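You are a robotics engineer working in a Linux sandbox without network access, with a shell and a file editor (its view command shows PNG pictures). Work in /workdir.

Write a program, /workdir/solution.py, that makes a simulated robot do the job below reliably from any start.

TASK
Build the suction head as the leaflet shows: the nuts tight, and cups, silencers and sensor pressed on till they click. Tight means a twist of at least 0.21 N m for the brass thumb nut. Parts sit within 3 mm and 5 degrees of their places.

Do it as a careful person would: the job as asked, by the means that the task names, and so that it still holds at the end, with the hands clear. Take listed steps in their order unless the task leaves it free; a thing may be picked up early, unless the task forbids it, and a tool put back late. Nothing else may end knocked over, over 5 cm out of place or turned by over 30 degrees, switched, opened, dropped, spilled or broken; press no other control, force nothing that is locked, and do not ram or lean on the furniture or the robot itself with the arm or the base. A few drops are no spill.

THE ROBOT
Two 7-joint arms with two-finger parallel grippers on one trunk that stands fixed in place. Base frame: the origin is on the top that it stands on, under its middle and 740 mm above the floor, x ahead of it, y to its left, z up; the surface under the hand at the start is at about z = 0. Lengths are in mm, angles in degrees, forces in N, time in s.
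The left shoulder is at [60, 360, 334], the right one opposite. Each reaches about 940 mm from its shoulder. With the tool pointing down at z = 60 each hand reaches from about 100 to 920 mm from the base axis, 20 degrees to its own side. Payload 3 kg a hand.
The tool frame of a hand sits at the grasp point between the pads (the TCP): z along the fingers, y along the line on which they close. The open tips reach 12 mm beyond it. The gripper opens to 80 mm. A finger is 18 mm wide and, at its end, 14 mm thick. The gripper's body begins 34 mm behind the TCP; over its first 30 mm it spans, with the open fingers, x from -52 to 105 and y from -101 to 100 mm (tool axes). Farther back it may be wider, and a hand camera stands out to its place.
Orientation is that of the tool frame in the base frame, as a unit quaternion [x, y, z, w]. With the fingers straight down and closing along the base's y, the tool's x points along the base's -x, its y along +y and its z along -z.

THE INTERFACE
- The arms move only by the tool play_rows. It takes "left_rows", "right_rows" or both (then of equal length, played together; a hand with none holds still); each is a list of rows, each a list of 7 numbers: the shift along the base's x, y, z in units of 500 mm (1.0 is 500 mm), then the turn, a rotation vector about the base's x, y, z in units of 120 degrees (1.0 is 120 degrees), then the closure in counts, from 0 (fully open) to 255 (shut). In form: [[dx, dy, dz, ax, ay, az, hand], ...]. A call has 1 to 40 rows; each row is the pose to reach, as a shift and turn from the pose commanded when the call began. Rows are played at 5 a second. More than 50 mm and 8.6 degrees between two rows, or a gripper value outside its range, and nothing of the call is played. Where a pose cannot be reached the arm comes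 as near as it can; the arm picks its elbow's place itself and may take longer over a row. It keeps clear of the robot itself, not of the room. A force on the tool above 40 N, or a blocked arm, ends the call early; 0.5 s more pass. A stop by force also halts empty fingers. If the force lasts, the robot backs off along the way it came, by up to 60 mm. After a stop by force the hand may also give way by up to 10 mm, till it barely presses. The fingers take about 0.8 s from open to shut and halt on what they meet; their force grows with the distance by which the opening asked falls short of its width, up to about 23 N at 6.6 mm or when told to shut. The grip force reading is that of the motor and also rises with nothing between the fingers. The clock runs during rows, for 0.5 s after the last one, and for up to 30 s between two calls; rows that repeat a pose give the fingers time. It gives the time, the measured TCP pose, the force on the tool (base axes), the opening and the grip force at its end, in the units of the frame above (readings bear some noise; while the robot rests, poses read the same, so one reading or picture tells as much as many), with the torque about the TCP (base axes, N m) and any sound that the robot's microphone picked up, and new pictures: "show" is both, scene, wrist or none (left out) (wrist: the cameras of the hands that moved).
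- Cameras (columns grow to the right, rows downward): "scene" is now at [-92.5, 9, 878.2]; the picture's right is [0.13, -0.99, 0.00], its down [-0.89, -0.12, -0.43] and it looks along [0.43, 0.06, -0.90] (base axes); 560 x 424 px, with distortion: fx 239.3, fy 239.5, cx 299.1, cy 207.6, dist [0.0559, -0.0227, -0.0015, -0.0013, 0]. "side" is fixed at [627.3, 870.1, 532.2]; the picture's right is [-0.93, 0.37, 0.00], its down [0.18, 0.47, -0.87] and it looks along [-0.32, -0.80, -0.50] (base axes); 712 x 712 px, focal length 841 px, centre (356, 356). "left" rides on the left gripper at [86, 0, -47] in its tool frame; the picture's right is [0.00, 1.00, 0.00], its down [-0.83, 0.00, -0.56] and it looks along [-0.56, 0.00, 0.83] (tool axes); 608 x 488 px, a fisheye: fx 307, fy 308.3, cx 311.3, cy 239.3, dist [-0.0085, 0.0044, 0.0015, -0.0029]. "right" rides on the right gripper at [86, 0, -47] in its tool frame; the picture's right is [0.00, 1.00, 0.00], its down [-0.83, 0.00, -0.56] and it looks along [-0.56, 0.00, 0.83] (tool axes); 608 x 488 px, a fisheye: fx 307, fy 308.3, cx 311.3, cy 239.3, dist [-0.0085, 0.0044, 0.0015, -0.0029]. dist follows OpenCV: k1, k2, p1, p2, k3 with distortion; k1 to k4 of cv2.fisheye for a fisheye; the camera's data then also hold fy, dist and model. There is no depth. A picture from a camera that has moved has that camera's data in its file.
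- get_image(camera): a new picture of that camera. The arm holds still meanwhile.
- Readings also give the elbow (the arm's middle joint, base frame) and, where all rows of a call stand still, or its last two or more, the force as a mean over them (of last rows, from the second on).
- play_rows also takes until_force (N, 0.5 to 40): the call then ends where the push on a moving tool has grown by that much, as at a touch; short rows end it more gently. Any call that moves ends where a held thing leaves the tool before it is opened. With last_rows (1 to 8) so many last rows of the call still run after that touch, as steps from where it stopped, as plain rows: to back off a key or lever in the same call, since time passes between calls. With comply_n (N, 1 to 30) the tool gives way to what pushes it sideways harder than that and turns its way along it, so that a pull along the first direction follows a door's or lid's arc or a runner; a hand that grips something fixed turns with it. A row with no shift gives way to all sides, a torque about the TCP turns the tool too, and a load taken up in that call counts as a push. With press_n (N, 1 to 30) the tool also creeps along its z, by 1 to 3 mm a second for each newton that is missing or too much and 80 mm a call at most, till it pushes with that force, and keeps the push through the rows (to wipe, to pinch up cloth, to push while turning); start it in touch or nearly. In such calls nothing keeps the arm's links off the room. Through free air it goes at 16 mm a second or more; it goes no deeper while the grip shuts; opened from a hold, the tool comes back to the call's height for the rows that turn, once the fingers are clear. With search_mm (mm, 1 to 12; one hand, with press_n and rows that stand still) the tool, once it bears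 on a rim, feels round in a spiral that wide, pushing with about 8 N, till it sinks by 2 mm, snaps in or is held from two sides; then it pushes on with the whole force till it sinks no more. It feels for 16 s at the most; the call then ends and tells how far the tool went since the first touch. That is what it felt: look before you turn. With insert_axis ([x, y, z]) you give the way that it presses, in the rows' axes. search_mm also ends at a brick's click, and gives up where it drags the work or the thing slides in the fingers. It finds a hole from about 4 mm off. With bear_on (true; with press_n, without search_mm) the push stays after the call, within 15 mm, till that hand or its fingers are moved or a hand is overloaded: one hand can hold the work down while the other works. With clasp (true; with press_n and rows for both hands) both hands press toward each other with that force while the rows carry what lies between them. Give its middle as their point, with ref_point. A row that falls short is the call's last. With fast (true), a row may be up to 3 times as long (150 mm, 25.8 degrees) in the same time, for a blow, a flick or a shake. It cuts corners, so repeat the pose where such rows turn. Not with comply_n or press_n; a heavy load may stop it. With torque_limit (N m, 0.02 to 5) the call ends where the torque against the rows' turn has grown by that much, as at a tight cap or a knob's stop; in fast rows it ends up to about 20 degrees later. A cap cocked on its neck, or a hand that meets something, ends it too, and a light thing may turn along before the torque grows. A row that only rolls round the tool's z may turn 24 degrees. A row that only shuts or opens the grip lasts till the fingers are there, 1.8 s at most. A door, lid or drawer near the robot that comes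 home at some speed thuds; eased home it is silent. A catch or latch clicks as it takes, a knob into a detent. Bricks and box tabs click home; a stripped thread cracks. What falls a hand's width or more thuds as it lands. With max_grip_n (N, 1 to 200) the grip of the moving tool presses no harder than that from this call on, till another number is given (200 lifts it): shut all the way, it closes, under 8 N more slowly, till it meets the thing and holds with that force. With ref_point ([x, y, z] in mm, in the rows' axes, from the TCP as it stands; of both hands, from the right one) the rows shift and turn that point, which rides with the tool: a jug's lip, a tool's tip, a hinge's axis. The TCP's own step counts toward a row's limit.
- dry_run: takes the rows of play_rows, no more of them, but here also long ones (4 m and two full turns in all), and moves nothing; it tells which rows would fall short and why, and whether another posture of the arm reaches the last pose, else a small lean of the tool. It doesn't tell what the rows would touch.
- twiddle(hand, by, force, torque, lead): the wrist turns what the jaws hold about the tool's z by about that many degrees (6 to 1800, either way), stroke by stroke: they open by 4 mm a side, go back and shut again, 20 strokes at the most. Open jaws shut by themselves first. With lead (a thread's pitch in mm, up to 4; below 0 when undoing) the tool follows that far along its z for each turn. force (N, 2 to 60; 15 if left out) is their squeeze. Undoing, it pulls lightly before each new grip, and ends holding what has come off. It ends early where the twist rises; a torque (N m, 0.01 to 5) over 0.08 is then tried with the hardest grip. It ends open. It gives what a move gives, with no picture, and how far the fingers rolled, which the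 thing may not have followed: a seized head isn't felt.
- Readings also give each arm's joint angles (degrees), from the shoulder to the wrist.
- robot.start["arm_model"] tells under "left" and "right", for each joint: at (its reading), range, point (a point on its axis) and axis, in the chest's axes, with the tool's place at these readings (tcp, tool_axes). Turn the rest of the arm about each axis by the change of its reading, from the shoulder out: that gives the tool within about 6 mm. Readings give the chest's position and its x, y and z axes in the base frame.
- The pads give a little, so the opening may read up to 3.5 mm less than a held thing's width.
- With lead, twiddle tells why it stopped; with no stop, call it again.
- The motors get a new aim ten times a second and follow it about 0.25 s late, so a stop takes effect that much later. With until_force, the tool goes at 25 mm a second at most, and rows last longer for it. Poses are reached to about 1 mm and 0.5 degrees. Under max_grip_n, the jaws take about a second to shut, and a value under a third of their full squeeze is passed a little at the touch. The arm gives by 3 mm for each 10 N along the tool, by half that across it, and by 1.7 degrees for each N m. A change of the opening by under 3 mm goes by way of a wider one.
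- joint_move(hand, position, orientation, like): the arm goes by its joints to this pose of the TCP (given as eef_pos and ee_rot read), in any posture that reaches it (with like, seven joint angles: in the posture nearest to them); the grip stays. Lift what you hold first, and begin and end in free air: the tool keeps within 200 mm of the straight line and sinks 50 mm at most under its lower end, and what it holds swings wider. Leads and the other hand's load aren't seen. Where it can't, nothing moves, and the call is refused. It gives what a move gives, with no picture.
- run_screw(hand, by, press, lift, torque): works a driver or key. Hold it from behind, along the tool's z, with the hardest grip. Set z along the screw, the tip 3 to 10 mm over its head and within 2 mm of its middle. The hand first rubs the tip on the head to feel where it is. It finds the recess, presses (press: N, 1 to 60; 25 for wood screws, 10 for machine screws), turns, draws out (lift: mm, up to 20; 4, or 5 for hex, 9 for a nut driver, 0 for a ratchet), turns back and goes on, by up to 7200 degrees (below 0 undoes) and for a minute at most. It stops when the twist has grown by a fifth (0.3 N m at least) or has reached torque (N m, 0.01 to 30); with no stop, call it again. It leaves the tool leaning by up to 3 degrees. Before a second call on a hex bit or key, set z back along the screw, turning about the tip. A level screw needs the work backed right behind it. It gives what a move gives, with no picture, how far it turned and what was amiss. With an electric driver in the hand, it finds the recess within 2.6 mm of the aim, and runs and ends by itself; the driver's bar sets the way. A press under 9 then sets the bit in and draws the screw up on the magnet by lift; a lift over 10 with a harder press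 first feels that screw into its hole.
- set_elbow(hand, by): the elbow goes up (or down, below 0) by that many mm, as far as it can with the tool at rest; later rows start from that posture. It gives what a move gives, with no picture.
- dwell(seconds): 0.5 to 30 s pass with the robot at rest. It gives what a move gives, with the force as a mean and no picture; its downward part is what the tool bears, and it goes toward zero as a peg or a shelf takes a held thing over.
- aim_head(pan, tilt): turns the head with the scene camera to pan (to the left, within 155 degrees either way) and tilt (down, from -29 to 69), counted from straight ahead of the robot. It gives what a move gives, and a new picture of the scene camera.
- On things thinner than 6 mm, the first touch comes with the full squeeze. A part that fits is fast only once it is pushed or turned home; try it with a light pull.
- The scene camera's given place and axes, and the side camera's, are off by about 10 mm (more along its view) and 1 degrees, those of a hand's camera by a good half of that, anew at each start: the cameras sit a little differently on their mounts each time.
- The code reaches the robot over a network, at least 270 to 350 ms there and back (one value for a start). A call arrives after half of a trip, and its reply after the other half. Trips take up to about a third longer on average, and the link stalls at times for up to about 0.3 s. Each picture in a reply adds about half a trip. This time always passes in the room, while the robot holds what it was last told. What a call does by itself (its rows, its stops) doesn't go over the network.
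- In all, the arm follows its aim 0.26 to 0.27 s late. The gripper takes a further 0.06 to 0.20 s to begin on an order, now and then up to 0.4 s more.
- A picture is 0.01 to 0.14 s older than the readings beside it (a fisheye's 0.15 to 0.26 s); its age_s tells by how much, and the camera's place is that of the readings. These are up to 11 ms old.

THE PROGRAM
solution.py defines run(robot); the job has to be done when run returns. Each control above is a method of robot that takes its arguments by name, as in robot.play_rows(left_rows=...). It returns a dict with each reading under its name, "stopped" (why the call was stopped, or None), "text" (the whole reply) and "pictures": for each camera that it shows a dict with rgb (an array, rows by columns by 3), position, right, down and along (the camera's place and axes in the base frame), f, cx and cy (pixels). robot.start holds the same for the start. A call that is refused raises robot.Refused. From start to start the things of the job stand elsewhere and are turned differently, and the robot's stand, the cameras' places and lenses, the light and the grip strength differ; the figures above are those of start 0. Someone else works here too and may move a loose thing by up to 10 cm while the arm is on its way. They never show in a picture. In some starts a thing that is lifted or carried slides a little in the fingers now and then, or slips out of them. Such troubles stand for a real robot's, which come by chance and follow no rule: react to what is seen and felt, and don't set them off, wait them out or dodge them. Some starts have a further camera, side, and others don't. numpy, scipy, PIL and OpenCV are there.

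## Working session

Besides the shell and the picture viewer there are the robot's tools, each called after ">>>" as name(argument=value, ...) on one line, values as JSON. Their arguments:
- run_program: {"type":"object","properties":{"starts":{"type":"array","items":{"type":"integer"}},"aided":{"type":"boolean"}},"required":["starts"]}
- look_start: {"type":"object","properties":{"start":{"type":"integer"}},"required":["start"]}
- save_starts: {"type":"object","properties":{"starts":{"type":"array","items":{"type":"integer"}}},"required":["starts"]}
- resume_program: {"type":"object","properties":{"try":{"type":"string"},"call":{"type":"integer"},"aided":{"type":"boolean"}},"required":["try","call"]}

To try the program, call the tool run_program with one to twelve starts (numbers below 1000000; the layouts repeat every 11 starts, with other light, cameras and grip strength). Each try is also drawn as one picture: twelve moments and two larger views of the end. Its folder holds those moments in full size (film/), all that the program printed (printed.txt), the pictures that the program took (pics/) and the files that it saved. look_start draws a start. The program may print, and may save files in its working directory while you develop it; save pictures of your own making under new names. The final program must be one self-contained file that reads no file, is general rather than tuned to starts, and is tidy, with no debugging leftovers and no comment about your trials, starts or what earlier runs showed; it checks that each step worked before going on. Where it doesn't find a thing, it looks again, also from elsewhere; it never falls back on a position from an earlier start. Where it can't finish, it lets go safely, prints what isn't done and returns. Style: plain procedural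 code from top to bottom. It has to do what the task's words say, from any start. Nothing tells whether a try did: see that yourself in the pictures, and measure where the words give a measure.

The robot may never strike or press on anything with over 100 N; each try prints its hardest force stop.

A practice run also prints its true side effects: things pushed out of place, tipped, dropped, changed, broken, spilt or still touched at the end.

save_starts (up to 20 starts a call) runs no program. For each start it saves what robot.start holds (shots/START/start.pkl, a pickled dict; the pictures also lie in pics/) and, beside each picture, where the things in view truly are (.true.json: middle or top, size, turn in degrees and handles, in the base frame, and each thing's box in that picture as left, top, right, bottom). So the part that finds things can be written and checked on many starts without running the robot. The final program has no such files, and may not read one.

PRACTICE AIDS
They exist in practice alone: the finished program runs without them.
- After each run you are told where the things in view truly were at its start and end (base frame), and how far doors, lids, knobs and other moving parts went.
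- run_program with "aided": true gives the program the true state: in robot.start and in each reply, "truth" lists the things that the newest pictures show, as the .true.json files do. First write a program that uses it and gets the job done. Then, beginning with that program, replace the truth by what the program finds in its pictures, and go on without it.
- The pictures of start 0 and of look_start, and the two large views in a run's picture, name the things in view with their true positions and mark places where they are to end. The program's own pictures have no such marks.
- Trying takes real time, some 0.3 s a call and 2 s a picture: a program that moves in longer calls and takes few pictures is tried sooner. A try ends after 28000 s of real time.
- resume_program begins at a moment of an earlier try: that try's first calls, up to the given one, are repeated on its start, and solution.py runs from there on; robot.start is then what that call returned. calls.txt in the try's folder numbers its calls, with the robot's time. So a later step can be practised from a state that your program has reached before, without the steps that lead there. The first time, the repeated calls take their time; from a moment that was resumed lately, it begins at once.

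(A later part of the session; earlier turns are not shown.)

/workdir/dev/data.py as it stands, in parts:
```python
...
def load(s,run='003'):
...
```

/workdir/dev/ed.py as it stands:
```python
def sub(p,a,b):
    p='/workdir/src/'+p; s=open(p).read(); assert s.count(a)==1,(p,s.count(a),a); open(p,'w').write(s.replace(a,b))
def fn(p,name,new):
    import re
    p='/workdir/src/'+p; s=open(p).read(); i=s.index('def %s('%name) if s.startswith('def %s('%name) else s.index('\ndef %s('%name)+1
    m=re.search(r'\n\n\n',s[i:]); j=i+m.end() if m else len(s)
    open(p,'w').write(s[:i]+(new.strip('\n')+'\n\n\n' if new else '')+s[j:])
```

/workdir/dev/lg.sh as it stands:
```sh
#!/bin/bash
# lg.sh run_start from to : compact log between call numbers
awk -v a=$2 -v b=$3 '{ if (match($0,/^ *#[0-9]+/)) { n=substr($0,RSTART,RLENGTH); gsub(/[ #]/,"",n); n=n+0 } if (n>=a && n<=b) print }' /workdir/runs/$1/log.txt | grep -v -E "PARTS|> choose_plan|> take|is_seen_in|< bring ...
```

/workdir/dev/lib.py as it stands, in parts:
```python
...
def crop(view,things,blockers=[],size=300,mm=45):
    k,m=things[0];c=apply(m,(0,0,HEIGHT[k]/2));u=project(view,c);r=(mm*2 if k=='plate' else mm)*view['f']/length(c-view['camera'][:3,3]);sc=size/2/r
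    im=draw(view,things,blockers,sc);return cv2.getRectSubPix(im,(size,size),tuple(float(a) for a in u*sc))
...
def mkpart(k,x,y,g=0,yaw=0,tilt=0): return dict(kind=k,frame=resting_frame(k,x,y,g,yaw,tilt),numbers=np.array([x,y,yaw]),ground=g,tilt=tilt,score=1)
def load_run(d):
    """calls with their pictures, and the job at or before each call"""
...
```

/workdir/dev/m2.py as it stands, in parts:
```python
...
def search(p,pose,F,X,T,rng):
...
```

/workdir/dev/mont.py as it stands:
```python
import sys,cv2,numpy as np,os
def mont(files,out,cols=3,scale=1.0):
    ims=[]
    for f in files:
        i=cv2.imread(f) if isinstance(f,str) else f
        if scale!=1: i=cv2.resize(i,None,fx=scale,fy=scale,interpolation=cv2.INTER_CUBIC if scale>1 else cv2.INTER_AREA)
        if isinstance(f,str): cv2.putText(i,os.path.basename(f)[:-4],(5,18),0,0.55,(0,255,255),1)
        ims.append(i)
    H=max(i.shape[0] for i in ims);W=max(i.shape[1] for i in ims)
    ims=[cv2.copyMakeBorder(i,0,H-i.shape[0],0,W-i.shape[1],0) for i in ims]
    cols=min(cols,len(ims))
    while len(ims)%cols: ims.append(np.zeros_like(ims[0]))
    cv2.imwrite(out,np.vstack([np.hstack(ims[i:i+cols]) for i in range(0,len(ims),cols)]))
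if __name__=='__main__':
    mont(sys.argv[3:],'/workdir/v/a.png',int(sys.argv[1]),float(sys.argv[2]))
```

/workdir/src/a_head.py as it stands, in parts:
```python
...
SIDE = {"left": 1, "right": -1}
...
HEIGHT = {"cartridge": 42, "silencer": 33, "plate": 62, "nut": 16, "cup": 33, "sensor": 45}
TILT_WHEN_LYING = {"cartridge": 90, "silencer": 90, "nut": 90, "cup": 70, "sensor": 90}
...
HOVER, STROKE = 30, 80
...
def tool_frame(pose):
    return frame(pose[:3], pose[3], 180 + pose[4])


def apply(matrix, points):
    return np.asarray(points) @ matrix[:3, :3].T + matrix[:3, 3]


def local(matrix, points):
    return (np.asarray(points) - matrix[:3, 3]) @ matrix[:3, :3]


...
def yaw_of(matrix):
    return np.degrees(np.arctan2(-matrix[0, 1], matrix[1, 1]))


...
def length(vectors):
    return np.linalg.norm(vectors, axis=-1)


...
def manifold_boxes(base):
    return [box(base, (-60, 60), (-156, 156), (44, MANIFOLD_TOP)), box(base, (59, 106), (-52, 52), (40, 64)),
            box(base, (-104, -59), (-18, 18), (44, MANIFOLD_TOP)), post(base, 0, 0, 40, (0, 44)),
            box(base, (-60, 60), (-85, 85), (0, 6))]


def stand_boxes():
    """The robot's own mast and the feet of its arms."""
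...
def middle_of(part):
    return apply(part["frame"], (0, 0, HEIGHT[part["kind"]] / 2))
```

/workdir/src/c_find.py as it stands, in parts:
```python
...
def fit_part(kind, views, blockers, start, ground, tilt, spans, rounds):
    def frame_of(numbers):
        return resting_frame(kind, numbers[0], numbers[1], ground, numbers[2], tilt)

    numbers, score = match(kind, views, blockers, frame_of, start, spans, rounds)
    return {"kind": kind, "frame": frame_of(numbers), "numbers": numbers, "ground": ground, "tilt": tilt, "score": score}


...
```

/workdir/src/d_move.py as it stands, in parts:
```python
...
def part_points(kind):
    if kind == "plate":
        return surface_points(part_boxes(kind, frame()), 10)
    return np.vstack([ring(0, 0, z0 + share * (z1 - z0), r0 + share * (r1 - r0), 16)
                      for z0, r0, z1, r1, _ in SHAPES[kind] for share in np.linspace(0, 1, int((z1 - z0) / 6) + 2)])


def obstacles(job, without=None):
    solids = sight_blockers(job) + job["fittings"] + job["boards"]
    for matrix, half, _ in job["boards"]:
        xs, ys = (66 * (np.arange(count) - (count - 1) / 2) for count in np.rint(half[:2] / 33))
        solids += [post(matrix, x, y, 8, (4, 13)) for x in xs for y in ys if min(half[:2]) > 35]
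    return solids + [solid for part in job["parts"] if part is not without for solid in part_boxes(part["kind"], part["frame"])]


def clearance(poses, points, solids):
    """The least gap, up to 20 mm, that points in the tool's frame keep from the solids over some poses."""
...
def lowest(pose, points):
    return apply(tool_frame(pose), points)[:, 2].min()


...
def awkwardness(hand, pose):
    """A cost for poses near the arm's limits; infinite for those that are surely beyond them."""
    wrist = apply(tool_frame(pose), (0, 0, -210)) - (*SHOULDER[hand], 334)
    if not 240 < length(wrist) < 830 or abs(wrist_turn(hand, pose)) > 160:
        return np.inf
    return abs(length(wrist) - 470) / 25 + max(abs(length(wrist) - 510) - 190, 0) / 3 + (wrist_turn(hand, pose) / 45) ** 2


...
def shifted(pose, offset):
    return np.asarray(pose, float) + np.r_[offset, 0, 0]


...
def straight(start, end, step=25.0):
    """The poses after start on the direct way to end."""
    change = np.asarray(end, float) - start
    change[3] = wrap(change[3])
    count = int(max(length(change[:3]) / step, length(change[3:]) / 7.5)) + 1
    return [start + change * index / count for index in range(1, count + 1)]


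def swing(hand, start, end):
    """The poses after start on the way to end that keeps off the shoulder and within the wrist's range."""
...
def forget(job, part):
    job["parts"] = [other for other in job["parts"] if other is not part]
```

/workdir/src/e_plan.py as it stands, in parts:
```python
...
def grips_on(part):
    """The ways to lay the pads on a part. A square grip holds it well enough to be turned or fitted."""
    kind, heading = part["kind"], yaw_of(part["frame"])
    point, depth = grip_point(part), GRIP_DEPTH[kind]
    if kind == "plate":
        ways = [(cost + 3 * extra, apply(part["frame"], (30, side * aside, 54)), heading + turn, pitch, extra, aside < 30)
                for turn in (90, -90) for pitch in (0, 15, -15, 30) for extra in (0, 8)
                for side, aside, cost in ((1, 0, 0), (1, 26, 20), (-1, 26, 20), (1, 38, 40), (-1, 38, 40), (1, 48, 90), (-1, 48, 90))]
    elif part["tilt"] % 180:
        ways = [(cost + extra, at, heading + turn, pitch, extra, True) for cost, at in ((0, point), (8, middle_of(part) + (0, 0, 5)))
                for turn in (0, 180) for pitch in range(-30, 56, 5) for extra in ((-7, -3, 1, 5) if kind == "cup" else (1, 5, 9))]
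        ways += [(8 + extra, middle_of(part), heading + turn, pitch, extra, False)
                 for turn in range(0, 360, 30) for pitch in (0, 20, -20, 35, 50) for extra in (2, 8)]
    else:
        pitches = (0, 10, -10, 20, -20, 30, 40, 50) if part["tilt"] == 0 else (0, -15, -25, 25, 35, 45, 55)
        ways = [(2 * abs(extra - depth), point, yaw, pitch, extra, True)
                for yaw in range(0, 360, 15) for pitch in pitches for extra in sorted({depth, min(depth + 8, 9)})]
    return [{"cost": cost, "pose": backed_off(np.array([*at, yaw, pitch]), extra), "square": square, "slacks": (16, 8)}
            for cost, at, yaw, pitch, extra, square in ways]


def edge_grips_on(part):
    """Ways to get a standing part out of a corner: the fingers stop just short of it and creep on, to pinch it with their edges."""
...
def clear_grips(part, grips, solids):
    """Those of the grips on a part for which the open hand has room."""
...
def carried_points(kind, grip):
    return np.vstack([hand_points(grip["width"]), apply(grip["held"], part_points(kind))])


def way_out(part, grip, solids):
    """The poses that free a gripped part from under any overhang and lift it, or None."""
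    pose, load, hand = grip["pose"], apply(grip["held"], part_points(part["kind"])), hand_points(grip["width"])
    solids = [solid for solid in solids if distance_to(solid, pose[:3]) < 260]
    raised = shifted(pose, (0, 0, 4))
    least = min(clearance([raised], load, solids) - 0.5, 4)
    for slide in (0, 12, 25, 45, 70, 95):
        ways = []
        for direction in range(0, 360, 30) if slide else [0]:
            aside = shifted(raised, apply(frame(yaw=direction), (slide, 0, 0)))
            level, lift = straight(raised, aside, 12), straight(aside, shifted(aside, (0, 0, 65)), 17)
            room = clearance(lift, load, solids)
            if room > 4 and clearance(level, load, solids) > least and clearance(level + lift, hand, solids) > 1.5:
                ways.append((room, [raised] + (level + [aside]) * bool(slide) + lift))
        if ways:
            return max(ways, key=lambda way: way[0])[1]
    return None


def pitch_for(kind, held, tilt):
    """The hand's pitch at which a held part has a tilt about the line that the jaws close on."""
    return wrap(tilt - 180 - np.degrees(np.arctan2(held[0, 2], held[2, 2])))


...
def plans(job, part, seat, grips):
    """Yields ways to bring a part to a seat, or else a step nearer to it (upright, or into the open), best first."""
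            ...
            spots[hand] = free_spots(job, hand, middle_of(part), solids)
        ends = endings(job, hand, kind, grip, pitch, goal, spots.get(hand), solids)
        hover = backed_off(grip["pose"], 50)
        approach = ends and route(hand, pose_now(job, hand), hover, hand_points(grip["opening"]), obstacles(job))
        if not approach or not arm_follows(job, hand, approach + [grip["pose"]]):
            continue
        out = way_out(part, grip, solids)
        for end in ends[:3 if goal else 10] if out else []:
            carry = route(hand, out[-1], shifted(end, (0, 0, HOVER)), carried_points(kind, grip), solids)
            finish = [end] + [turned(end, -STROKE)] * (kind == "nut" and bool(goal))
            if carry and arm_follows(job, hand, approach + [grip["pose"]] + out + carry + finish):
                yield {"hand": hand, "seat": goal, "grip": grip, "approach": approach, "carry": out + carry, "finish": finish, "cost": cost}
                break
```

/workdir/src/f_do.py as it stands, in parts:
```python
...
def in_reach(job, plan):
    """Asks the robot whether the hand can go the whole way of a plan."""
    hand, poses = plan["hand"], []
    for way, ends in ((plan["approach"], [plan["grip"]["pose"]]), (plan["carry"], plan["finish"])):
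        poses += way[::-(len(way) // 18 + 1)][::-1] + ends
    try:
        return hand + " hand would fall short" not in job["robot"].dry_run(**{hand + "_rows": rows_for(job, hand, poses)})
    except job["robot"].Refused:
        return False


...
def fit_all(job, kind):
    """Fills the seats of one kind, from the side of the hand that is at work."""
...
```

View /workdir/v/a.png

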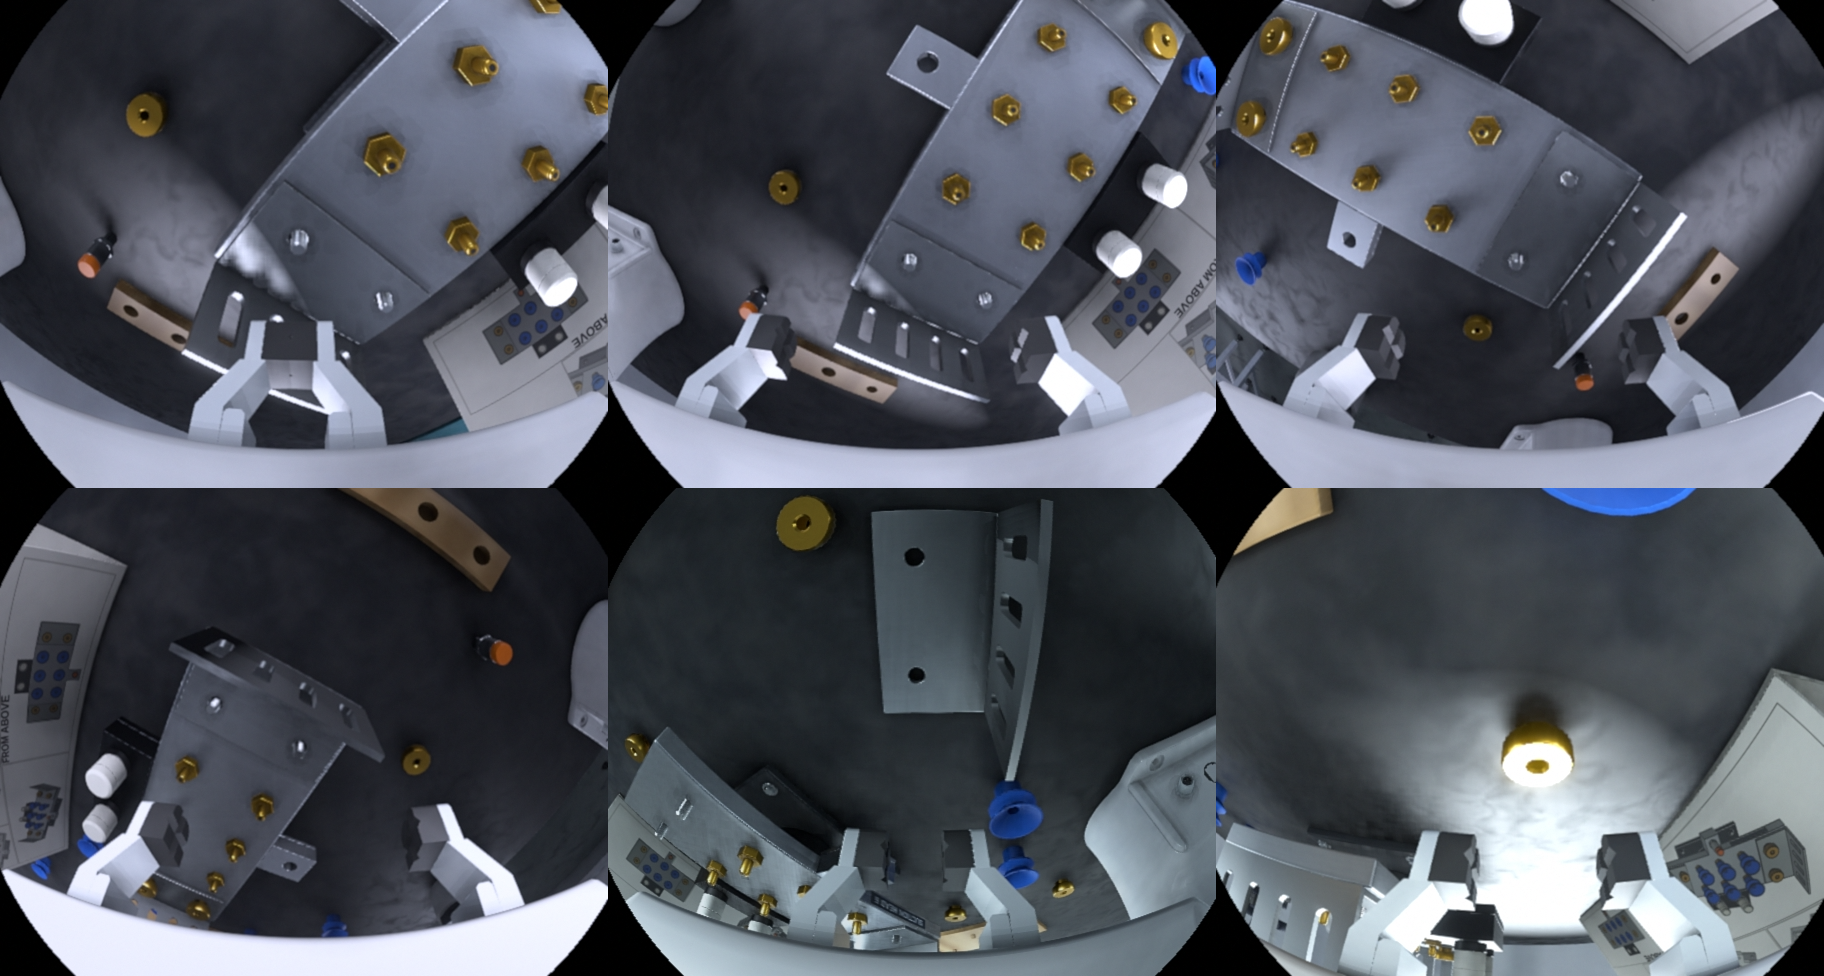

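```bash
cd /workdir/dev; ./lg.sh 022_start110 348 366 200 | cut -c1-200 | tail -22 | sed 's/ hand would fall short//; s/(1 is at the shoulder)//'; ls ../runs/022_start110/job3* ../runs/022_start117/job5* ../runs/022_start120/job3*; cat > q.py <<'E'
from lib import *
d,n,kind=sys.argv[1:4]
job=pickle.load(open(f'../runs/{d}/job{n}.pkl','rb'));job['fixed']=stand_boxes()+manifold_boxes(job['base'])+job['fixed'][-2:]
part=[p for p in job['parts'] if p['kind']==kind][0];solids=obstacles(job,part)
print(middle_of(part),part['tilt'],[ (p['kind'],middle_of(p).round().tolist()) for p in job['parts'] if length(middle_of(p)-middle_of(part))<200])
G=clear_grips(part,grips_on(part),solids)
for p in sorted({g['pose'][4] for g in G}): print(p,sorted({int(g['pose'][3]) for g in G if g['pose'][4]==p}),'L',sorted({int(g['pose'][3]) for g in G if g['pose'][4]==p and awkwardness('left',g['pose'])<999}))
t=time.time()
for plan in itertools.islice(plans(job,part,job['seats'][0],grips_on(part)),40):
    print(plan['hand'][0],round(plan['cost']),plan['grip']['pose'][3:].round(),end='; ')
E
```

```text
#348 right: row 15 16 17 18 19 20 (row 15: the arm would meet the robot's body; short by 11.0 mm and 0.0 degrees; another posture of the arm reaches the last pose)
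#349 right: row 13 14 15 16 17 18 19 20 (row 13: the arm would meet the other arm; short by 29.0 mm and 2.0 degrees; another posture of the arm reaches the last pose)
#350 right: row 14 15 16 17 18 19 20 21 22 (row 14: the arm would meet the other arm; short by 27.0 mm and 3.0 degrees; another posture of the arm reaches the last pose)
#351 left: row 12 13 14 15 16 17 19 21 22 23 24 25 26 (row 12: the arm would meet the robot's body; short by 14.0 mm and 0.0 degrees; no clear posture reaches the last pos
#352 right: row 16 17 18 19 20 21 (row 16: the arm would meet the robot's body; short by 14.0 mm and 0.0 degrees; another posture of the arm reaches the last pose)
#353 right: row 15 16 17 18 19 20 (row 15: the arm would meet the robot's body; short by 17.0 mm and 0.0 degrees; another posture of the arm reaches the last pose)
#354 right: row 17 18 19 20 21 22 (row 17: the arm would meet the robot's body; short by 17.0 mm and 0.0 degrees; another posture of the arm reaches the last pose)
#355 right: row 12 13 14 15 16 17 18 19 20 21 22 (row 12: the arm would meet the other arm; short by 10.0 mm and 1.0 degrees; another posture of the arm reaches the last pos
#356 right: row 12 13 14 15 16 17 18 19 20 21 22 (row 12: the arm would meet the other arm; short by 11.0 mm and 1.0 degrees; another posture of the arm reaches the last pos
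#357 right: row 12 13 14 15 16 17 18 19 20 21 22 (row 12: the arm would meet the other arm; short by 10.0 mm and 1.0 degrees; another posture of the arm reaches the last pos
#358 right: row 12 13 14 15 16 17 18 19 20 21 22 (row 12: the arm would meet the other arm; short by 10.0 mm and 1.0 degrees; another posture of the arm reaches the last pos
#359 right: row 16 17 18 19 20 21 (row 16: the arm would meet the robot's body; short by 25.0 mm and 0.0 degrees; another posture of the arm reaches the last pose)
#360 right: row 15 16 17 18 19 20 (row 15: the arm would meet the robot's body; short by 21.0 mm and 0.0 degrees; another posture of the arm reaches the last pose)
#361 right: row 13 15 16 17 18 19 20 (row 13: the arm would meet the other arm; short by 5.0 mm and 0.0 degrees; another posture of the arm reaches the last pose)
#362 right: row 16 17 18 19 20 21 (row 16: the arm would meet the robot's body; short by 29.0 mm and 0.0 degrees; another posture of the arm reaches the last pose)
#363 right: row 13 15 16 17 18 (row 13: the arm would meet the other arm; short by 9.0 mm and 0.0 degrees; another posture of the arm reaches the last pose)
#364 right: row 15 16 17 18 19 20 21 22 23 24 (row 15: the arm would meet the robot's body; short by 6.0 mm and 0.0 degrees; another posture of the arm reaches the last pose)
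#365 right: row 15 16 17 18 (row 15: the arm would meet the robot's body; short by 7.0 mm and 0.0 degrees; another posture of the arm reaches the last pose)
#366 right: row 14 15 16 17 18 19 20 21 22 23 (row 14: the arm would meet the robot's body; short by 6.0 mm and 0.0 degrees; another posture of the arm reaches the last pose)
< choose_plan None cpu 5.6 
< bring False cpu 5.6 
> inspect 
../runs/022_start110/job343.pkl
../runs/022_start110/job370.pkl
../runs/022_start110/job397.pkl
../runs/022_start117/job520.pkl
../runs/022_start117/job532.pkl
../runs/022_start117/job560.pkl
../runs/022_start117/job588.pkl
../runs/022_start120/job338.pkl
../runs/022_start120/job362.pkl
../runs/022_start120/job384.pkl
```

```bash
cd /workdir/dev; python q.py 022_start110 343 nut; echo; echo;  python q.py 022_start117 532 cup; echo; ./lg.sh 022_start117 533 556 200 | sed 's/ hand would fall short//; s/(1 is at the shoulder)//; s/another posture.*/AP/; s/no clear post.*/NP/; s/the arm would meet//; s/degrees//; s/: row [0-9 ]*(/ /' | tr '\n' ' '; echo;  python q.py 022_start120 338 nut
```

```text
[150.2  260.45   8.  ] 0 [('nut', [150.0, 260.0, 8.0]), ('cup', [264.0, 356.0, 24.0]), ('cup', [222.0, 257.0, 16.0]), ('cup', [135.0, 143.0, 16.0])]
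-20.0 [120, 135, 150, 165] L []
-10.0 [105, 120, 135, 150, 165] L []
40.0 [255] L [255]
r 154 [135. -20.]; r 155 [135. -10.]; r 159 [120. -10.]; r 164 [120. -20.]; r 171 [105. -10.]; r 171 [165. -10.]; l 190 [255.  40.]; r 192 [150. -20.]; r 194 [255.  40.]; r 205 [165. -20.]; 

[ 64.46 238.26  16.5 ] 0 [('cup', [64.0, 238.0, 16.0])]
-20.0 [75, 90, 105] L []
50.0 [255, 270, 285] L [255, 270, 285]
r 63 [ 90. -20.]; r 72 [ 90. -20.]; r 84 [105. -20.]; r 90 [ 75. -20.]; r 162 [ 90. -20.]; r 171 [ 90. -20.]; r 183 [105. -20.]; l 189 [270.  50.]; r 189 [ 75. -20.]; r 203 [270.  50.]; l 210 [285.  50.]; l 220 [255.  50.]; r 226 [285.  50.]; l 227 [270.  50.]; r 242 [270.  50.]; 
#533 t1323 l 18 [398.7 589.2 309.9] 20.0 25.0 op 48.7 F [-0.4 0.5 -0.4]  #534 right row 15:  the robot's body; short by 48.0 mm and 0.0 ; AP #535 right row 15:  the robot's body; short by 39.0 mm and 0.0 ; AP #536 right row 15:  the robot's body; short by 49.0 mm and 0.0 ; AP #537 right row 15:  the robot's body; short by 48.0 mm and 0.0 ; AP #538 right row 15:  the robot's body; short by 48.0 mm and 0.0 ; AP #539 right row 15:  the robot's body; short by 39.0 mm and 0.0 ; AP #540 right row 15:  the robot's body; short by 49.0 mm and 0.0 ; AP #541 left row 12:  the robot's body; short by 4.0 mm and 0.0 ; NP #542 right row 15:  the robot's body; short by 48.0 mm and 0.0 ; AP #543 right row 11:  the other arm; short by 17.0 mm and 14.0  #544 left row 12:  the robot's body; short by 6.0 mm and 0.0 ; NP #545 left row 11:  the robot's body; short by 12.0 mm and 3.0 ; NP #546 right row 11:  the other arm; short by 29.0 mm and 23.0  #547 left row 12:  the robot's body; short by 11.0 mm and 0.0 ; AP #548 right row 11:  the other arm; short by 16.0 mm and 12.0 ; no #549 right row 13:  the other arm; short by 11.0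 mm and 1.0 ; AP #550 right row 13:  the other arm; short by 9.0 mm and 0.0 ; AP #551 right row 13:  the other arm; short by 9.0 mm and 0.0 ; AP #552 right row 13:  the other arm; short by 9.0 mm and 0.0 ; AP #553 right row 12:  the other arm; short by 54.0 mm and 3.0 ; AP #554 right row 12:  the other arm; short by 54.0 mm and 3.0 ; AP #555 right row 12:  the other arm; short by 54.0 mm and 3.0 ; AP #556 right row 12:  the other arm; short by 54.0 mm and 3.0 ; AP < choose_plan None cpu 5.7  < bring False cpu 5.7  > inspect  
[ 224.81 -352.36    8.  ] 0 [('nut', [225.0, -352.0, 8.0])]
-10.0 [150] L [150]
0.0 [150] L [150]
10.0 [45] L []
l 54 [150.   0.]; l 172 [150.   0.]; l 204 [150. -10.]; 
```

```bash
cd /workdir/dev; python - <<'E'
import re,glob,numpy as np
seen=set()
for f in sorted(glob.glob('/workdir/runs/0*/log.txt')):
    for l in open(f):
        m=re.search(r'< choose_plan plan\((\w+) (\w+) grip (\[.*?\])',l)
        if m:
            p=np.array(eval(m.group(3)));r=np.hypot(p[0]-60,abs(p[1])-360)
            if r<150: print(f.split('/')[3].replace('_start',':'),m.group(1)[0],p.round().astype(int).tolist(),'r%d'%r,end=' | ')
E
sed -n 1,200p /dev/null; python - <<'E'
import pickle
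s=pickle.load(open('/workdir/runs/022_start110/calls.pkl','rb'))[0][3]['arm_model']['left']
for k,v in s.items(): print(k,v)
E
```

```text
014:3 l [167, 445, 17, 60, 50] r137 | 014:9 r [114, -240, 24, 75, 50] r131 | 018:13 l [41, 230, 28, 270, 50] r131 | 018:14 l [164, 445, 18, 90, 40] r134 | 018:14 r [91, 226, 27, 105, -20] r138 | 018:21 r [120, -488, 24, 315, 50] r141 | 022:111 l [179, 446, 17, 75, 50] r147 | 022:112 l [188, 336, 25, 352, 50] r130 | 022:112 l [41, 231, 28, 270, 50] r130 | 022:113 l [170, 442, 17, 30, 50] r137 | 022:113 r [91, 224, 27, 105, -20] r139 | 022:115 r [173, -427, 29, 330, 50] r131 | 022:115 r [200, 405, 27, 165, -20] r147 | 022:116 l [208, -334, 24, 195, -10] r149 | 022:116 r [31, 224, 27, 90, -20] r139 | 022:119 r [115, -240, 24, 75, 50] r131 | 022:120 r [122, -488, 24, 300, 50] r142 | at [4.01, -19.88, 1.51, 137.82, 0.58, 62.06, 5.15]
range [[-164.0, 164.0], [-99.0, 99.0], [-164.0, 164.0], [6.0, 174.0], [-164.0, 164.0], [-33.0, 179.0], [-209.0, 119.0]]
point [[60.0, 360.0, 0.0], [60.0, 360.0, 0.0], [-47.2, 367.5, 297.2], [30.0, 359.9, 325.2], [406.3, 325.1, 218.2], [406.3, 325.1, 218.2], [494.0, 317.2, 111.2]]
axis [[0.0, 0.0, -1.0], [0.0698, 0.9976, 0.0], [0.3392, -0.0237, -0.9404], [0.0946, 0.9955, 0.009], [-0.8798, 0.0794, 0.4686], [0.0899, 0.996, 0.0001], [0.0001, -0.0001, 1.0]]
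slides [False, False, False, False, False, False, False]
tcp [493.9, 317.2, 11.2]
tool_axes [[-1.0, 0.0001, 0.0001], [0.0001, 1.0, 0.0001], [-0.0001, 0.0001, -1.0]]
```

```bash
cd /workdir/dev; (./lg.sh 022_start116 110 141 200; ./lg.sh 022_start116 1339 1620 200) | grep -E "^> bring|^< choose|left the|^> search" | cut -c1-130 | sed 's/< choose_plan plan//'; cat > t19.py <<'E'
from lib import *
ims=[]
C,jobs,V=load_run('022_start116')
job=jobs[204];p=[p for p in job['parts'] if p['kind']=='nut'][-1];x,y=p['numbers'][:2]
W=[v for v in V if v['n'] in (201,202,203,204,207,208,206)]
for v in W:
    for t in (0,180):
        q=fit_part('nut',[v],[],(x,y,0),0,t,(6,6,0),4);print(v['n'],t,q['numbers'],round(q['score'],2))
for t in (0,180):
    q=fit_part('nut',W[:3],[],(x,y,0),0,t,(6,6,0),4);print(t,q['numbers'],round(q['score'],2))
    ims+=[crop(v,[('nut',q['frame'])],mm=25,size=250) for v in W]
mont(ims,'/workdir/v/a.png',len(W))
E
python t19.py
```

```text
#110 t310 r 16 [261.7 -552.6 106.4] -30.0 10.1 op 0.0 F [-1.0 0.5 0.3] row 9: the held thing left the tool; the comma PIC
> bring nut@[247.9 -532.7 13.3] t90 s0.57 nut@[283.2 -216.3 70.0]
(right table grip [247.8 -531.9 17.8 277.8 25.0] end [339.1 -598.7 17.8 300.0 25.0]) 
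> bring nut@[338.2 -598.7 13.3] t90 s0.58 nut@[283.2 -216.3 70.0]
(right table grip [334.5 -592.4 23.5 120.0 55.0] end [280.0 -609.3 17.5 90.0 -28.0]) 
> bring nut@[279.7 -598.3 8.0] s0.48 nut@[283.2 -216.3 70.0]
(right seat grip [279.7 -598.3 20.0 60.0 0.0] end [283.2 -216.3 82.0 130.1 0.0]) 
> bring nut@[539.4 -440.8 8.0] s0.48 nut@[347.2 -216.2 70.0]
(right seat grip [539.4 -440.8 20.0 60.0 0.0] end [347.2 -216.2 82.0 130.1 0.0]) 
#1351 t2335 r 26 [367.0 -234.4 163.1] 123.5 0.3 op 0.0 F [-0.7 0.3 0.5] row 21: the held thing left the tool; the comm PIC
> bring nut@[159.8 -35.2 8.0] s0.66 nut@[347.2 -216.2 70.0]
(right seat grip [159.8 -35.2 20.0 135.0 0.0] end [347.2 -216.2 82.0 130.1 0.0]) 
#1362 t2364 r 19 [160.8 -35.8 129.5] 135.1 0.1 op 0.2 F [0.1 -0.3 0.6] row 9: the held thing left the tool; the comma PIC
> bring nut@[160.3 -34.6 8.0] s0.65 nut@[347.2 -216.2 70.0]
(right seat grip [160.3 -34.6 20.0 15.0 0.0] end [347.2 -216.2 82.0 130.1 0.0]) 
> bring nut@[242.2 127.1 8.0] s0.68 nut@[282.9 15.7 70.0]
(left seat grip [242.2 127.1 20.0 285.0 0.0] end [282.9 15.7 82.0 -49.9 0.0]) 
> search_everywhere nut
> bring nut@[377.3 140.1 8.0] s0.50 nut@[346.9 15.8 70.0]
(left seat grip [377.3 140.1 20.0 285.0 0.0] end [346.9 15.8 82.0 -49.9 0.0]) 
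> bring cup@[215.5 384.0 16.5] s0.72 cup@[347.0 -42.2 82.0]
(left table grip [213.5 384.0 27.7 0.0 40.0] end [538.3 380.7 27.7 330.0 40.0]) cpu 2.7 
#1580 t2988 l 22 [528.6 380.1 111.3] -29.2 40.0 op 0.0 F [1.3 0.3 -0.9] row 18: the held thing left the tool; the comma PIC
> bring cup@[383.6 375.2 16.4] t70 s0.69 cup@[347.0 -42.2 82.0]
(left table grip [376.8 365.1 18.1 55.9 -10.0] end [538.7 357.5 28.5 60.0 60.0]) 
> bring cup@[538.7 360.3 16.5] s0.61 cup@[347.0 -42.2 82.0]
(left seat grip [538.7 360.3 27.0 30.0 0.0] end [347.0 -42.2 92.5 315.0 0.0]) 
> bring cup@[442.3 236.8 16.5] s0.75 cup@[283.0 -42.3 82.0]
(left seat grip [442.3 236.8 27.0 345.0 0.0] end [283.0 -42.3 92.5 315.0 0.0]) 
> bring cup@[30.6 222.8 16.5] s0.67 cup@[347.0 -100.2 82.0]
201 0 [ 483.33 -336.48    0.  ] 0.68
201 180 [ 485.58 -333.63    0.  ] 0.69
202 0 [ 486.04 -337.19    0.  ] 0.65
202 180 [ 484.54 -333.17    0.  ] 0.68
204 0 [ 484.44 -334.62    0.  ] 0.68
204 180 [ 485.33 -335.63    0.  ] 0.6
206 0 [ 482.43 -336.72    0.  ] 0.5
206 180 [ 485.68 -333.29    0.  ] 0.59
0 [ 484.59 -335.03    0.  ] 0.55
180 [ 485.14 -334.56    0.  ] 0.59
```

View /workdir/v/a.png

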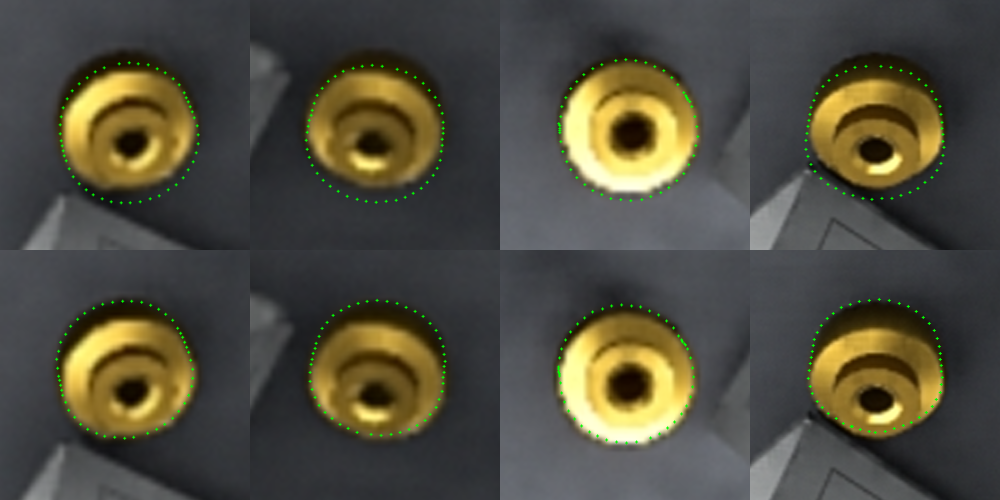

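```bash
cd /workdir/dev; python - <<'E'
import pickle,glob,collections,numpy as np
H=collections.Counter();F=[]
for f in sorted(glob.glob('/workdir/runs/0[12][2-8]_*/calls.pkl')):
    C=pickle.load(open(f,'rb'))
    for i,(n,name,kw,r) in enumerate(C):
        if 'heard' in r:
            H[r['heard'],'search' if 'search_mm' in kw else 'uf' if 'until_force' in kw else '-']+=1
            h='left' if 'left_rows' in kw else 'right'
            if 'snap' in r['heard'] and 'until_force' in kw: F.append((r[h+'_ft_force'][2],C[i+1][3][h+'_eef_pos'][2]-r[h+'_eef_pos'][2]))
            if 'pop' in r['heard']:
                for j in (i-1,i): print(f[14:26],C[j][0],{k:v for k,v in C[j][3].items() if k in('heard','stopped',h+'_ft_force',h+'_moment',h+'_eef_pos')})
print(H);F=np.array(F);print(np.percentile(F,[0,5,25,50,75,95,100],axis=0).T)
E
```

```text
022_start111 605 {'stopped': "stopped in row 8 (left hand): the force on the tool changed by as much as was asked; the commanded pose now lies on the row's line, as far along as the tool got", 'left_eef_pos': [333.2, 199.5, 91.7], 'left_ft_force': [1.3, -1.1, -1.2], 'left_moment': [-0.01, 0.03, 0.02], 'heard': 'snap'}
022_start111 606 {'stopped': None, 'left_eef_pos': [333.2, 199.6, 92.5], 'left_ft_force': [0.5, -0.2, 0.3], 'left_moment': [-0.05, 0.02, 0.05], 'heard': 'pop'}
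022_start116 1757 {'stopped': 'stopped in row 2 (right hand): the force on the tool passed its limit at 42 N (the readings are from after the stop); the commanded pose is now the measured one', 'right_eef_pos': [228.3, -99.6, 74.7], 'right_ft_force': [0.7, -0.5, 2.3], 'right_moment': [0.0, -0.01, 0.01], 'heard': 'snap'}
022_start116 1758 {'stopped': None, 'right_eef_pos': [227.7, -100.5, 74.6], 'right_ft_force': [0.8, 0.0, -0.1], 'right_moment': [0.01, -0.02, 0.0], 'heard': 'pop'}
Counter({('snap', 'uf'): 83, ('snap', 'search'): 37, ('thud', '-'): 2, ('pop', '-'): 2, ('thud, thud', '-'): 1})
[[-4.4  -3.6  -1.5  -0.6   0.2   1.68 12.1 ]
 [-0.9  -0.2  -0.1   0.1   0.8   1.1   1.4 ]]
```

```bash
cd /workdir/dev; cp -r ../src ../src_022; python - <<'E'
from ed import *
# grips
sub('e_plan.py','''    else:
        pitches = (0, 10, -10, 20, -20, 30, 40, 50) if part["tilt"] == 0 else (0, -15, -25, 25, 35, 45, 55)
        ways = [(2 * abs(extra - depth), point, yaw, pitch, extra, True)
                for yaw in range(0, 360, 15) for pitch in pitches for extra in sorted({depth, min(depth + 8, 9)})]
''','''    elif part["tilt"]:
        ways = [(extra, apply(part["frame"], (0, 0, 3)), yaw, pitch, extra, True)
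                for yaw in range(0, 360, 15) for pitch in (0, -15, -25, -30, 20, 35, 50, 55) for extra in (2, 5)]
    else:
        ways = [(2 * abs(extra - depth), point, yaw, pitch, extra, True) for yaw in range(0, 360, 15)
                for pitch in (0, 10, -10, 20, -20, 30, 40, 50, 55, 60) for extra in sorted({depth, min(depth + 8, 9)})]
''')
sub('e_plan.py','ways.append((room, [raised] + (level + [aside]) * bool(slide) + lift))','ways.append((room, [raised] + (level + [aside]) * bool(slide) + lift[:-1]))')
sub('e_plan.py','carry = route(hand, out[-1], shifted(end, (0, 0, HOVER)), carried_points(kind, grip), solids)','carry = low_route(job, hand, out[-1], shifted(end, (0, 0, HOVER)), carried_points(kind, grip), solids)')
sub('e_plan.py','''def pitch_for(''','''def low_route(job, hand, start, end, points, solids):
    """A clear way for a carried part. It keeps low, round the head if need be, so that a part that slips does not fall far."""
    y = np.clip(local(job["base"], end[:3])[1], -110, 110)
    detours = sorted((apply(job["base"], (x, y, 0))[:2] for x in (-100, -170, 100)), key=lambda place: length(place - start[:2]))
    for floor, detour in itertools.product((50, 90), [None] + detours):
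        first, last = (raised_to(pose, points, floor) for pose in (start, end))
        corners = [first, last] if detour is None else [first, np.r_[detour, last[2:]], last]
        way = clear_way(hand, start, corners, end, points, solids, 10)
        if way:
            return way
    return route(hand, start, end, points, solids)


def pitch_for(''')
fn('d_move.py','route','''def raised_to(pose, points, floor):
    return shifted(pose, (0, 0, max(floor - lowest(pose, points), 0)))


def clear_way(hand, start, corners, end, points, solids, needed):
    """The poses up from start, through the corners and down to end, or None if they leave less than the needed gap."""
    first, last = corners[0], corners[-1]
    across = [pose for here, there in zip(corners, corners[1:]) for pose in swing(hand, here, there)]
    up = straight(start, first) + [first] if first[2] > start[2] else []
    down = [last] + straight(last, end) if last[2] > end[2] else []
    between = [(here + there) / 2 for here, there in zip(across, across[1:])]
    if all(clearance([pose], points, solids) > needed for pose in across + between) and clearance(up + down, points, solids) > 0.5:
        return up + across + down
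    return None


def route(hand, start, end, points, solids):
    """A clear way up, across and down from start to end for points in the tool's frame, or None."""
    start, end = np.asarray(start, float), np.asarray(end, float)
    hub = np.array([380, 100 * SIDE[hand], 330])
    for floor, by_hub in ((85, False), (115, False), (145, False), (200, False), (145, True), (290, True)):
        first, last = (raised_to(pose, points, floor) for pose in (start, end))
        corners = [first] + [np.r_[hub, first[3:]], np.r_[hub, last[3:]]] * by_hub + [last]
        needed = 15 if floor < 145 else max(min(15, clearance([first, last], points, solids) - 1), 1)
        way = clear_way(hand, start, corners, end, points, solids, needed)
        if way:
            return way
    return None
''')
E
cat > t12.py <<'E'
"""offline planner on the jobs of a run: t12.py run [starts]"""
from lib import *
def bring(job,part,seat):
    kind=part['kind'];base=job['base']
    t=time.time();plan=next(itertools.chain(plans(job,part,seat,grips_on(part)),plans(job,part,seat,edge_grips_on(part))),None);dt=time.time()-t
    if plan is None: print('NOPLAN',kind,middle_of(part).round(),end=' ');return False
    end=plan['finish'][0];pts=apply(plan['grip']['held'],part_points(kind))
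    print('%s%s%s:%d/%d'%('' if plan['seat'] else '_',kind[:2],plan['hand'][0].upper(),max(lowest(p,pts) for p in plan['carry']),len(plan['carry'])),end=' ',flush=True)
    forget(job,part)
    if plan['seat']: job['seats']=[q for q in job['seats'] if q is not plan['seat']];job['filled'].append(plan['seat'])
    else:
        m=tool_frame(end)@plan['grip']['held'];c=apply(m,(0,0,HEIGHT[kind]/2));up=m[2,2]>0.9
        job['parts'].append(mkpart(kind,c[0],c[1],0,yaw_of(m) if up else np.degrees(np.arctan2(m[1,2],m[0,2])),0 if up else TILT_WHEN_LYING[kind]))
    return True
import lib;lib.bring=bring
for s in sys.argv[2].split(','):
    job=pickle.load(open(min(glob.glob(f'../runs/{sys.argv[1]}_start{s}/job0*.pkl')),'rb'));job['fixed']=stand_boxes()+manifold_boxes(job['base'])+job['fixed'][-2:];T0=time.time();print(s,end=' ')
    for kind in HEIGHT: fit_all(job,kind)
    print('total %.0f'%(time.time()-T0),[q['kind'] for q in job['seats']])
E
(python t12.py 022 110,111,112,113,114,115 > /tmp/a.txt &  python t12.py 022 116,117,118,119,120 >/tmp/b.txt; wait); cat /tmp/a.txt /tmp/b.txt
```

```text
110 _plR:52/18 caR:90/18 caR:90/14 siR:94/13 siL:94/21 plR:88/12 plR:88/18 nuL:92/18 nuR:92/16 _nuR:145/33 nuR:115/22 nuL:92/20 cuR:95/17 cuL:95/15 cuL:145/19 cuR:95/20 cuR:95/18 cuL:145/25 seL:90/16 total 19 []
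111 caL:90/20 caL:90/17 siL:94/20 siR:94/16 plR:90/26 plL:90/24 nuR:92/13 _nuR:52/16 nuR:92/18 _nuL:90/16 nuL:92/11 _nuL:52/13 nuL:145/28 cuR:95/11 cuR:95/13 cuL:95/13 cuL:145/26 cuL:145/23 cuL:145/25 seR:145/25 total 18 []
112 _plR:52/18 _seL:90/24 caL:90/19 caL:90/17 siR:94/21 siL:94/18 plR:88/13 plR:90/34 _nuR:52/13 nuR:145/27 nuR:145/27 _nuL:90/23 nuL:92/17 nuR:92/17 cuR:95/17 _cuR:200/36 _cuR:52/15 cuR:145/24 cuL:145/22 cuL:145/24 cuL:145/22 cuL:145/25 seR:73/8 total 28 []
113 caR:90/17 caL:90/18 siR:94/20 siL:94/15 plR:90/18 plR:88/22 nuL:92/16 nuR:92/24 nuL:92/14 _nuL:52/19 nuL:92/16 cuL:95/14 cuL:145/19 cuR:95/13 cuL:145/19 cuR:95/13 cuL:145/21 seR:145/28 total 13 []
114 _nuL:90/23 caR:90/22 caR:90/26 siL:94/18 siR:94/18 plR:90/12 plR:88/24 nuR:92/15 _nuR:90/19 nuR:92/20 nuR:92/14 nuL:92/16 cuR:95/16 cuL:145/19 cuL:95/17 cuR:95/19 cuL:145/23 cuL:145/25 seL:73/11 total 20 []
115 _nuR:90/21 caL:90/17 caL:90/15 siR:94/21 _siR:52/14 siR:94/24 plR:90/17 plL:90/14 nuR:92/22 nuL:92/24 nuR:92/10 nuL:92/16 cuL:115/19 cuR:95/17 cuR:95/18 cuL:95/16 cuR:95/17 cuL:145/24 seR:115/19 total 19 []
116 _cuR:52/19 caL:90/15 caR:90/15 siR:94/16 siL:94/16 plR:90/27 plL:90/12 nuR:145/31 nuR:92/23 nuR:92/10 nuL:92/17 cuR:145/24 cuR:115/18 cuR:145/20 cuR:95/19 cuL:145/21 cuR:145/24 seR:145/28 total 16 []
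117 _plR:90/40 caR:90/18 caR:90/16 siR:94/13 siR:94/22 plR:88/17 plL:88/18 _nuR:52/14 nuR:92/22 _nuR:145/35 nuR:92/22 nuL:92/13 _nuL:52/14 nuL:92/18 cuR:95/15 cuL:145/19 cuL:145/18 cuR:95/14 cuL:95/15 cuL:145/24 seR:73/10 total 26 []
118 _caR:52/10 caR:90/22 caL:90/16 siR:94/22 siR:94/22 plR:90/22 plR:90/30 nuL:92/12 nuL:92/22 nuL:92/21 nuL:92/13 cuR:95/14 cuR:145/25 cuL:95/18 _cuL:52/26 cuL:95/17 cuL:145/24 cuL:145/23 seL:73/13 total 16 []
119 caR:90/12 caL:89/18 siR:94/21 siL:94/16 plR:90/15 plL:90/17 _nuR:52/11 nuR:92/24 nuL:92/14 nuR:92/12 nuR:92/16 cuR:95/9 cuR:115/20 cuL:145/20 cuR:145/25 cuL:145/23 cuL:145/23 seR:115/19 total 15 []
120 _caR:52/11 caR:90/23 caR:90/12 siR:94/20 _siR:52/16 siR:94/27 _plR:52/14 plR:88/33 plR:90/19 nuR:145/31 nuL:145/31 nuL:92/13 nuL:92/21 _cuR:90/23 cuL:95/14 _cuR:145/23 cuR:95/18 _cuR:90/15 _cuR:90/21 cuR:95/12 cuR:145/20 cuL:145/22 _cuR:52/16 _cuL:52/16 cuR:145/20 seR:115/17 total 25 []
```

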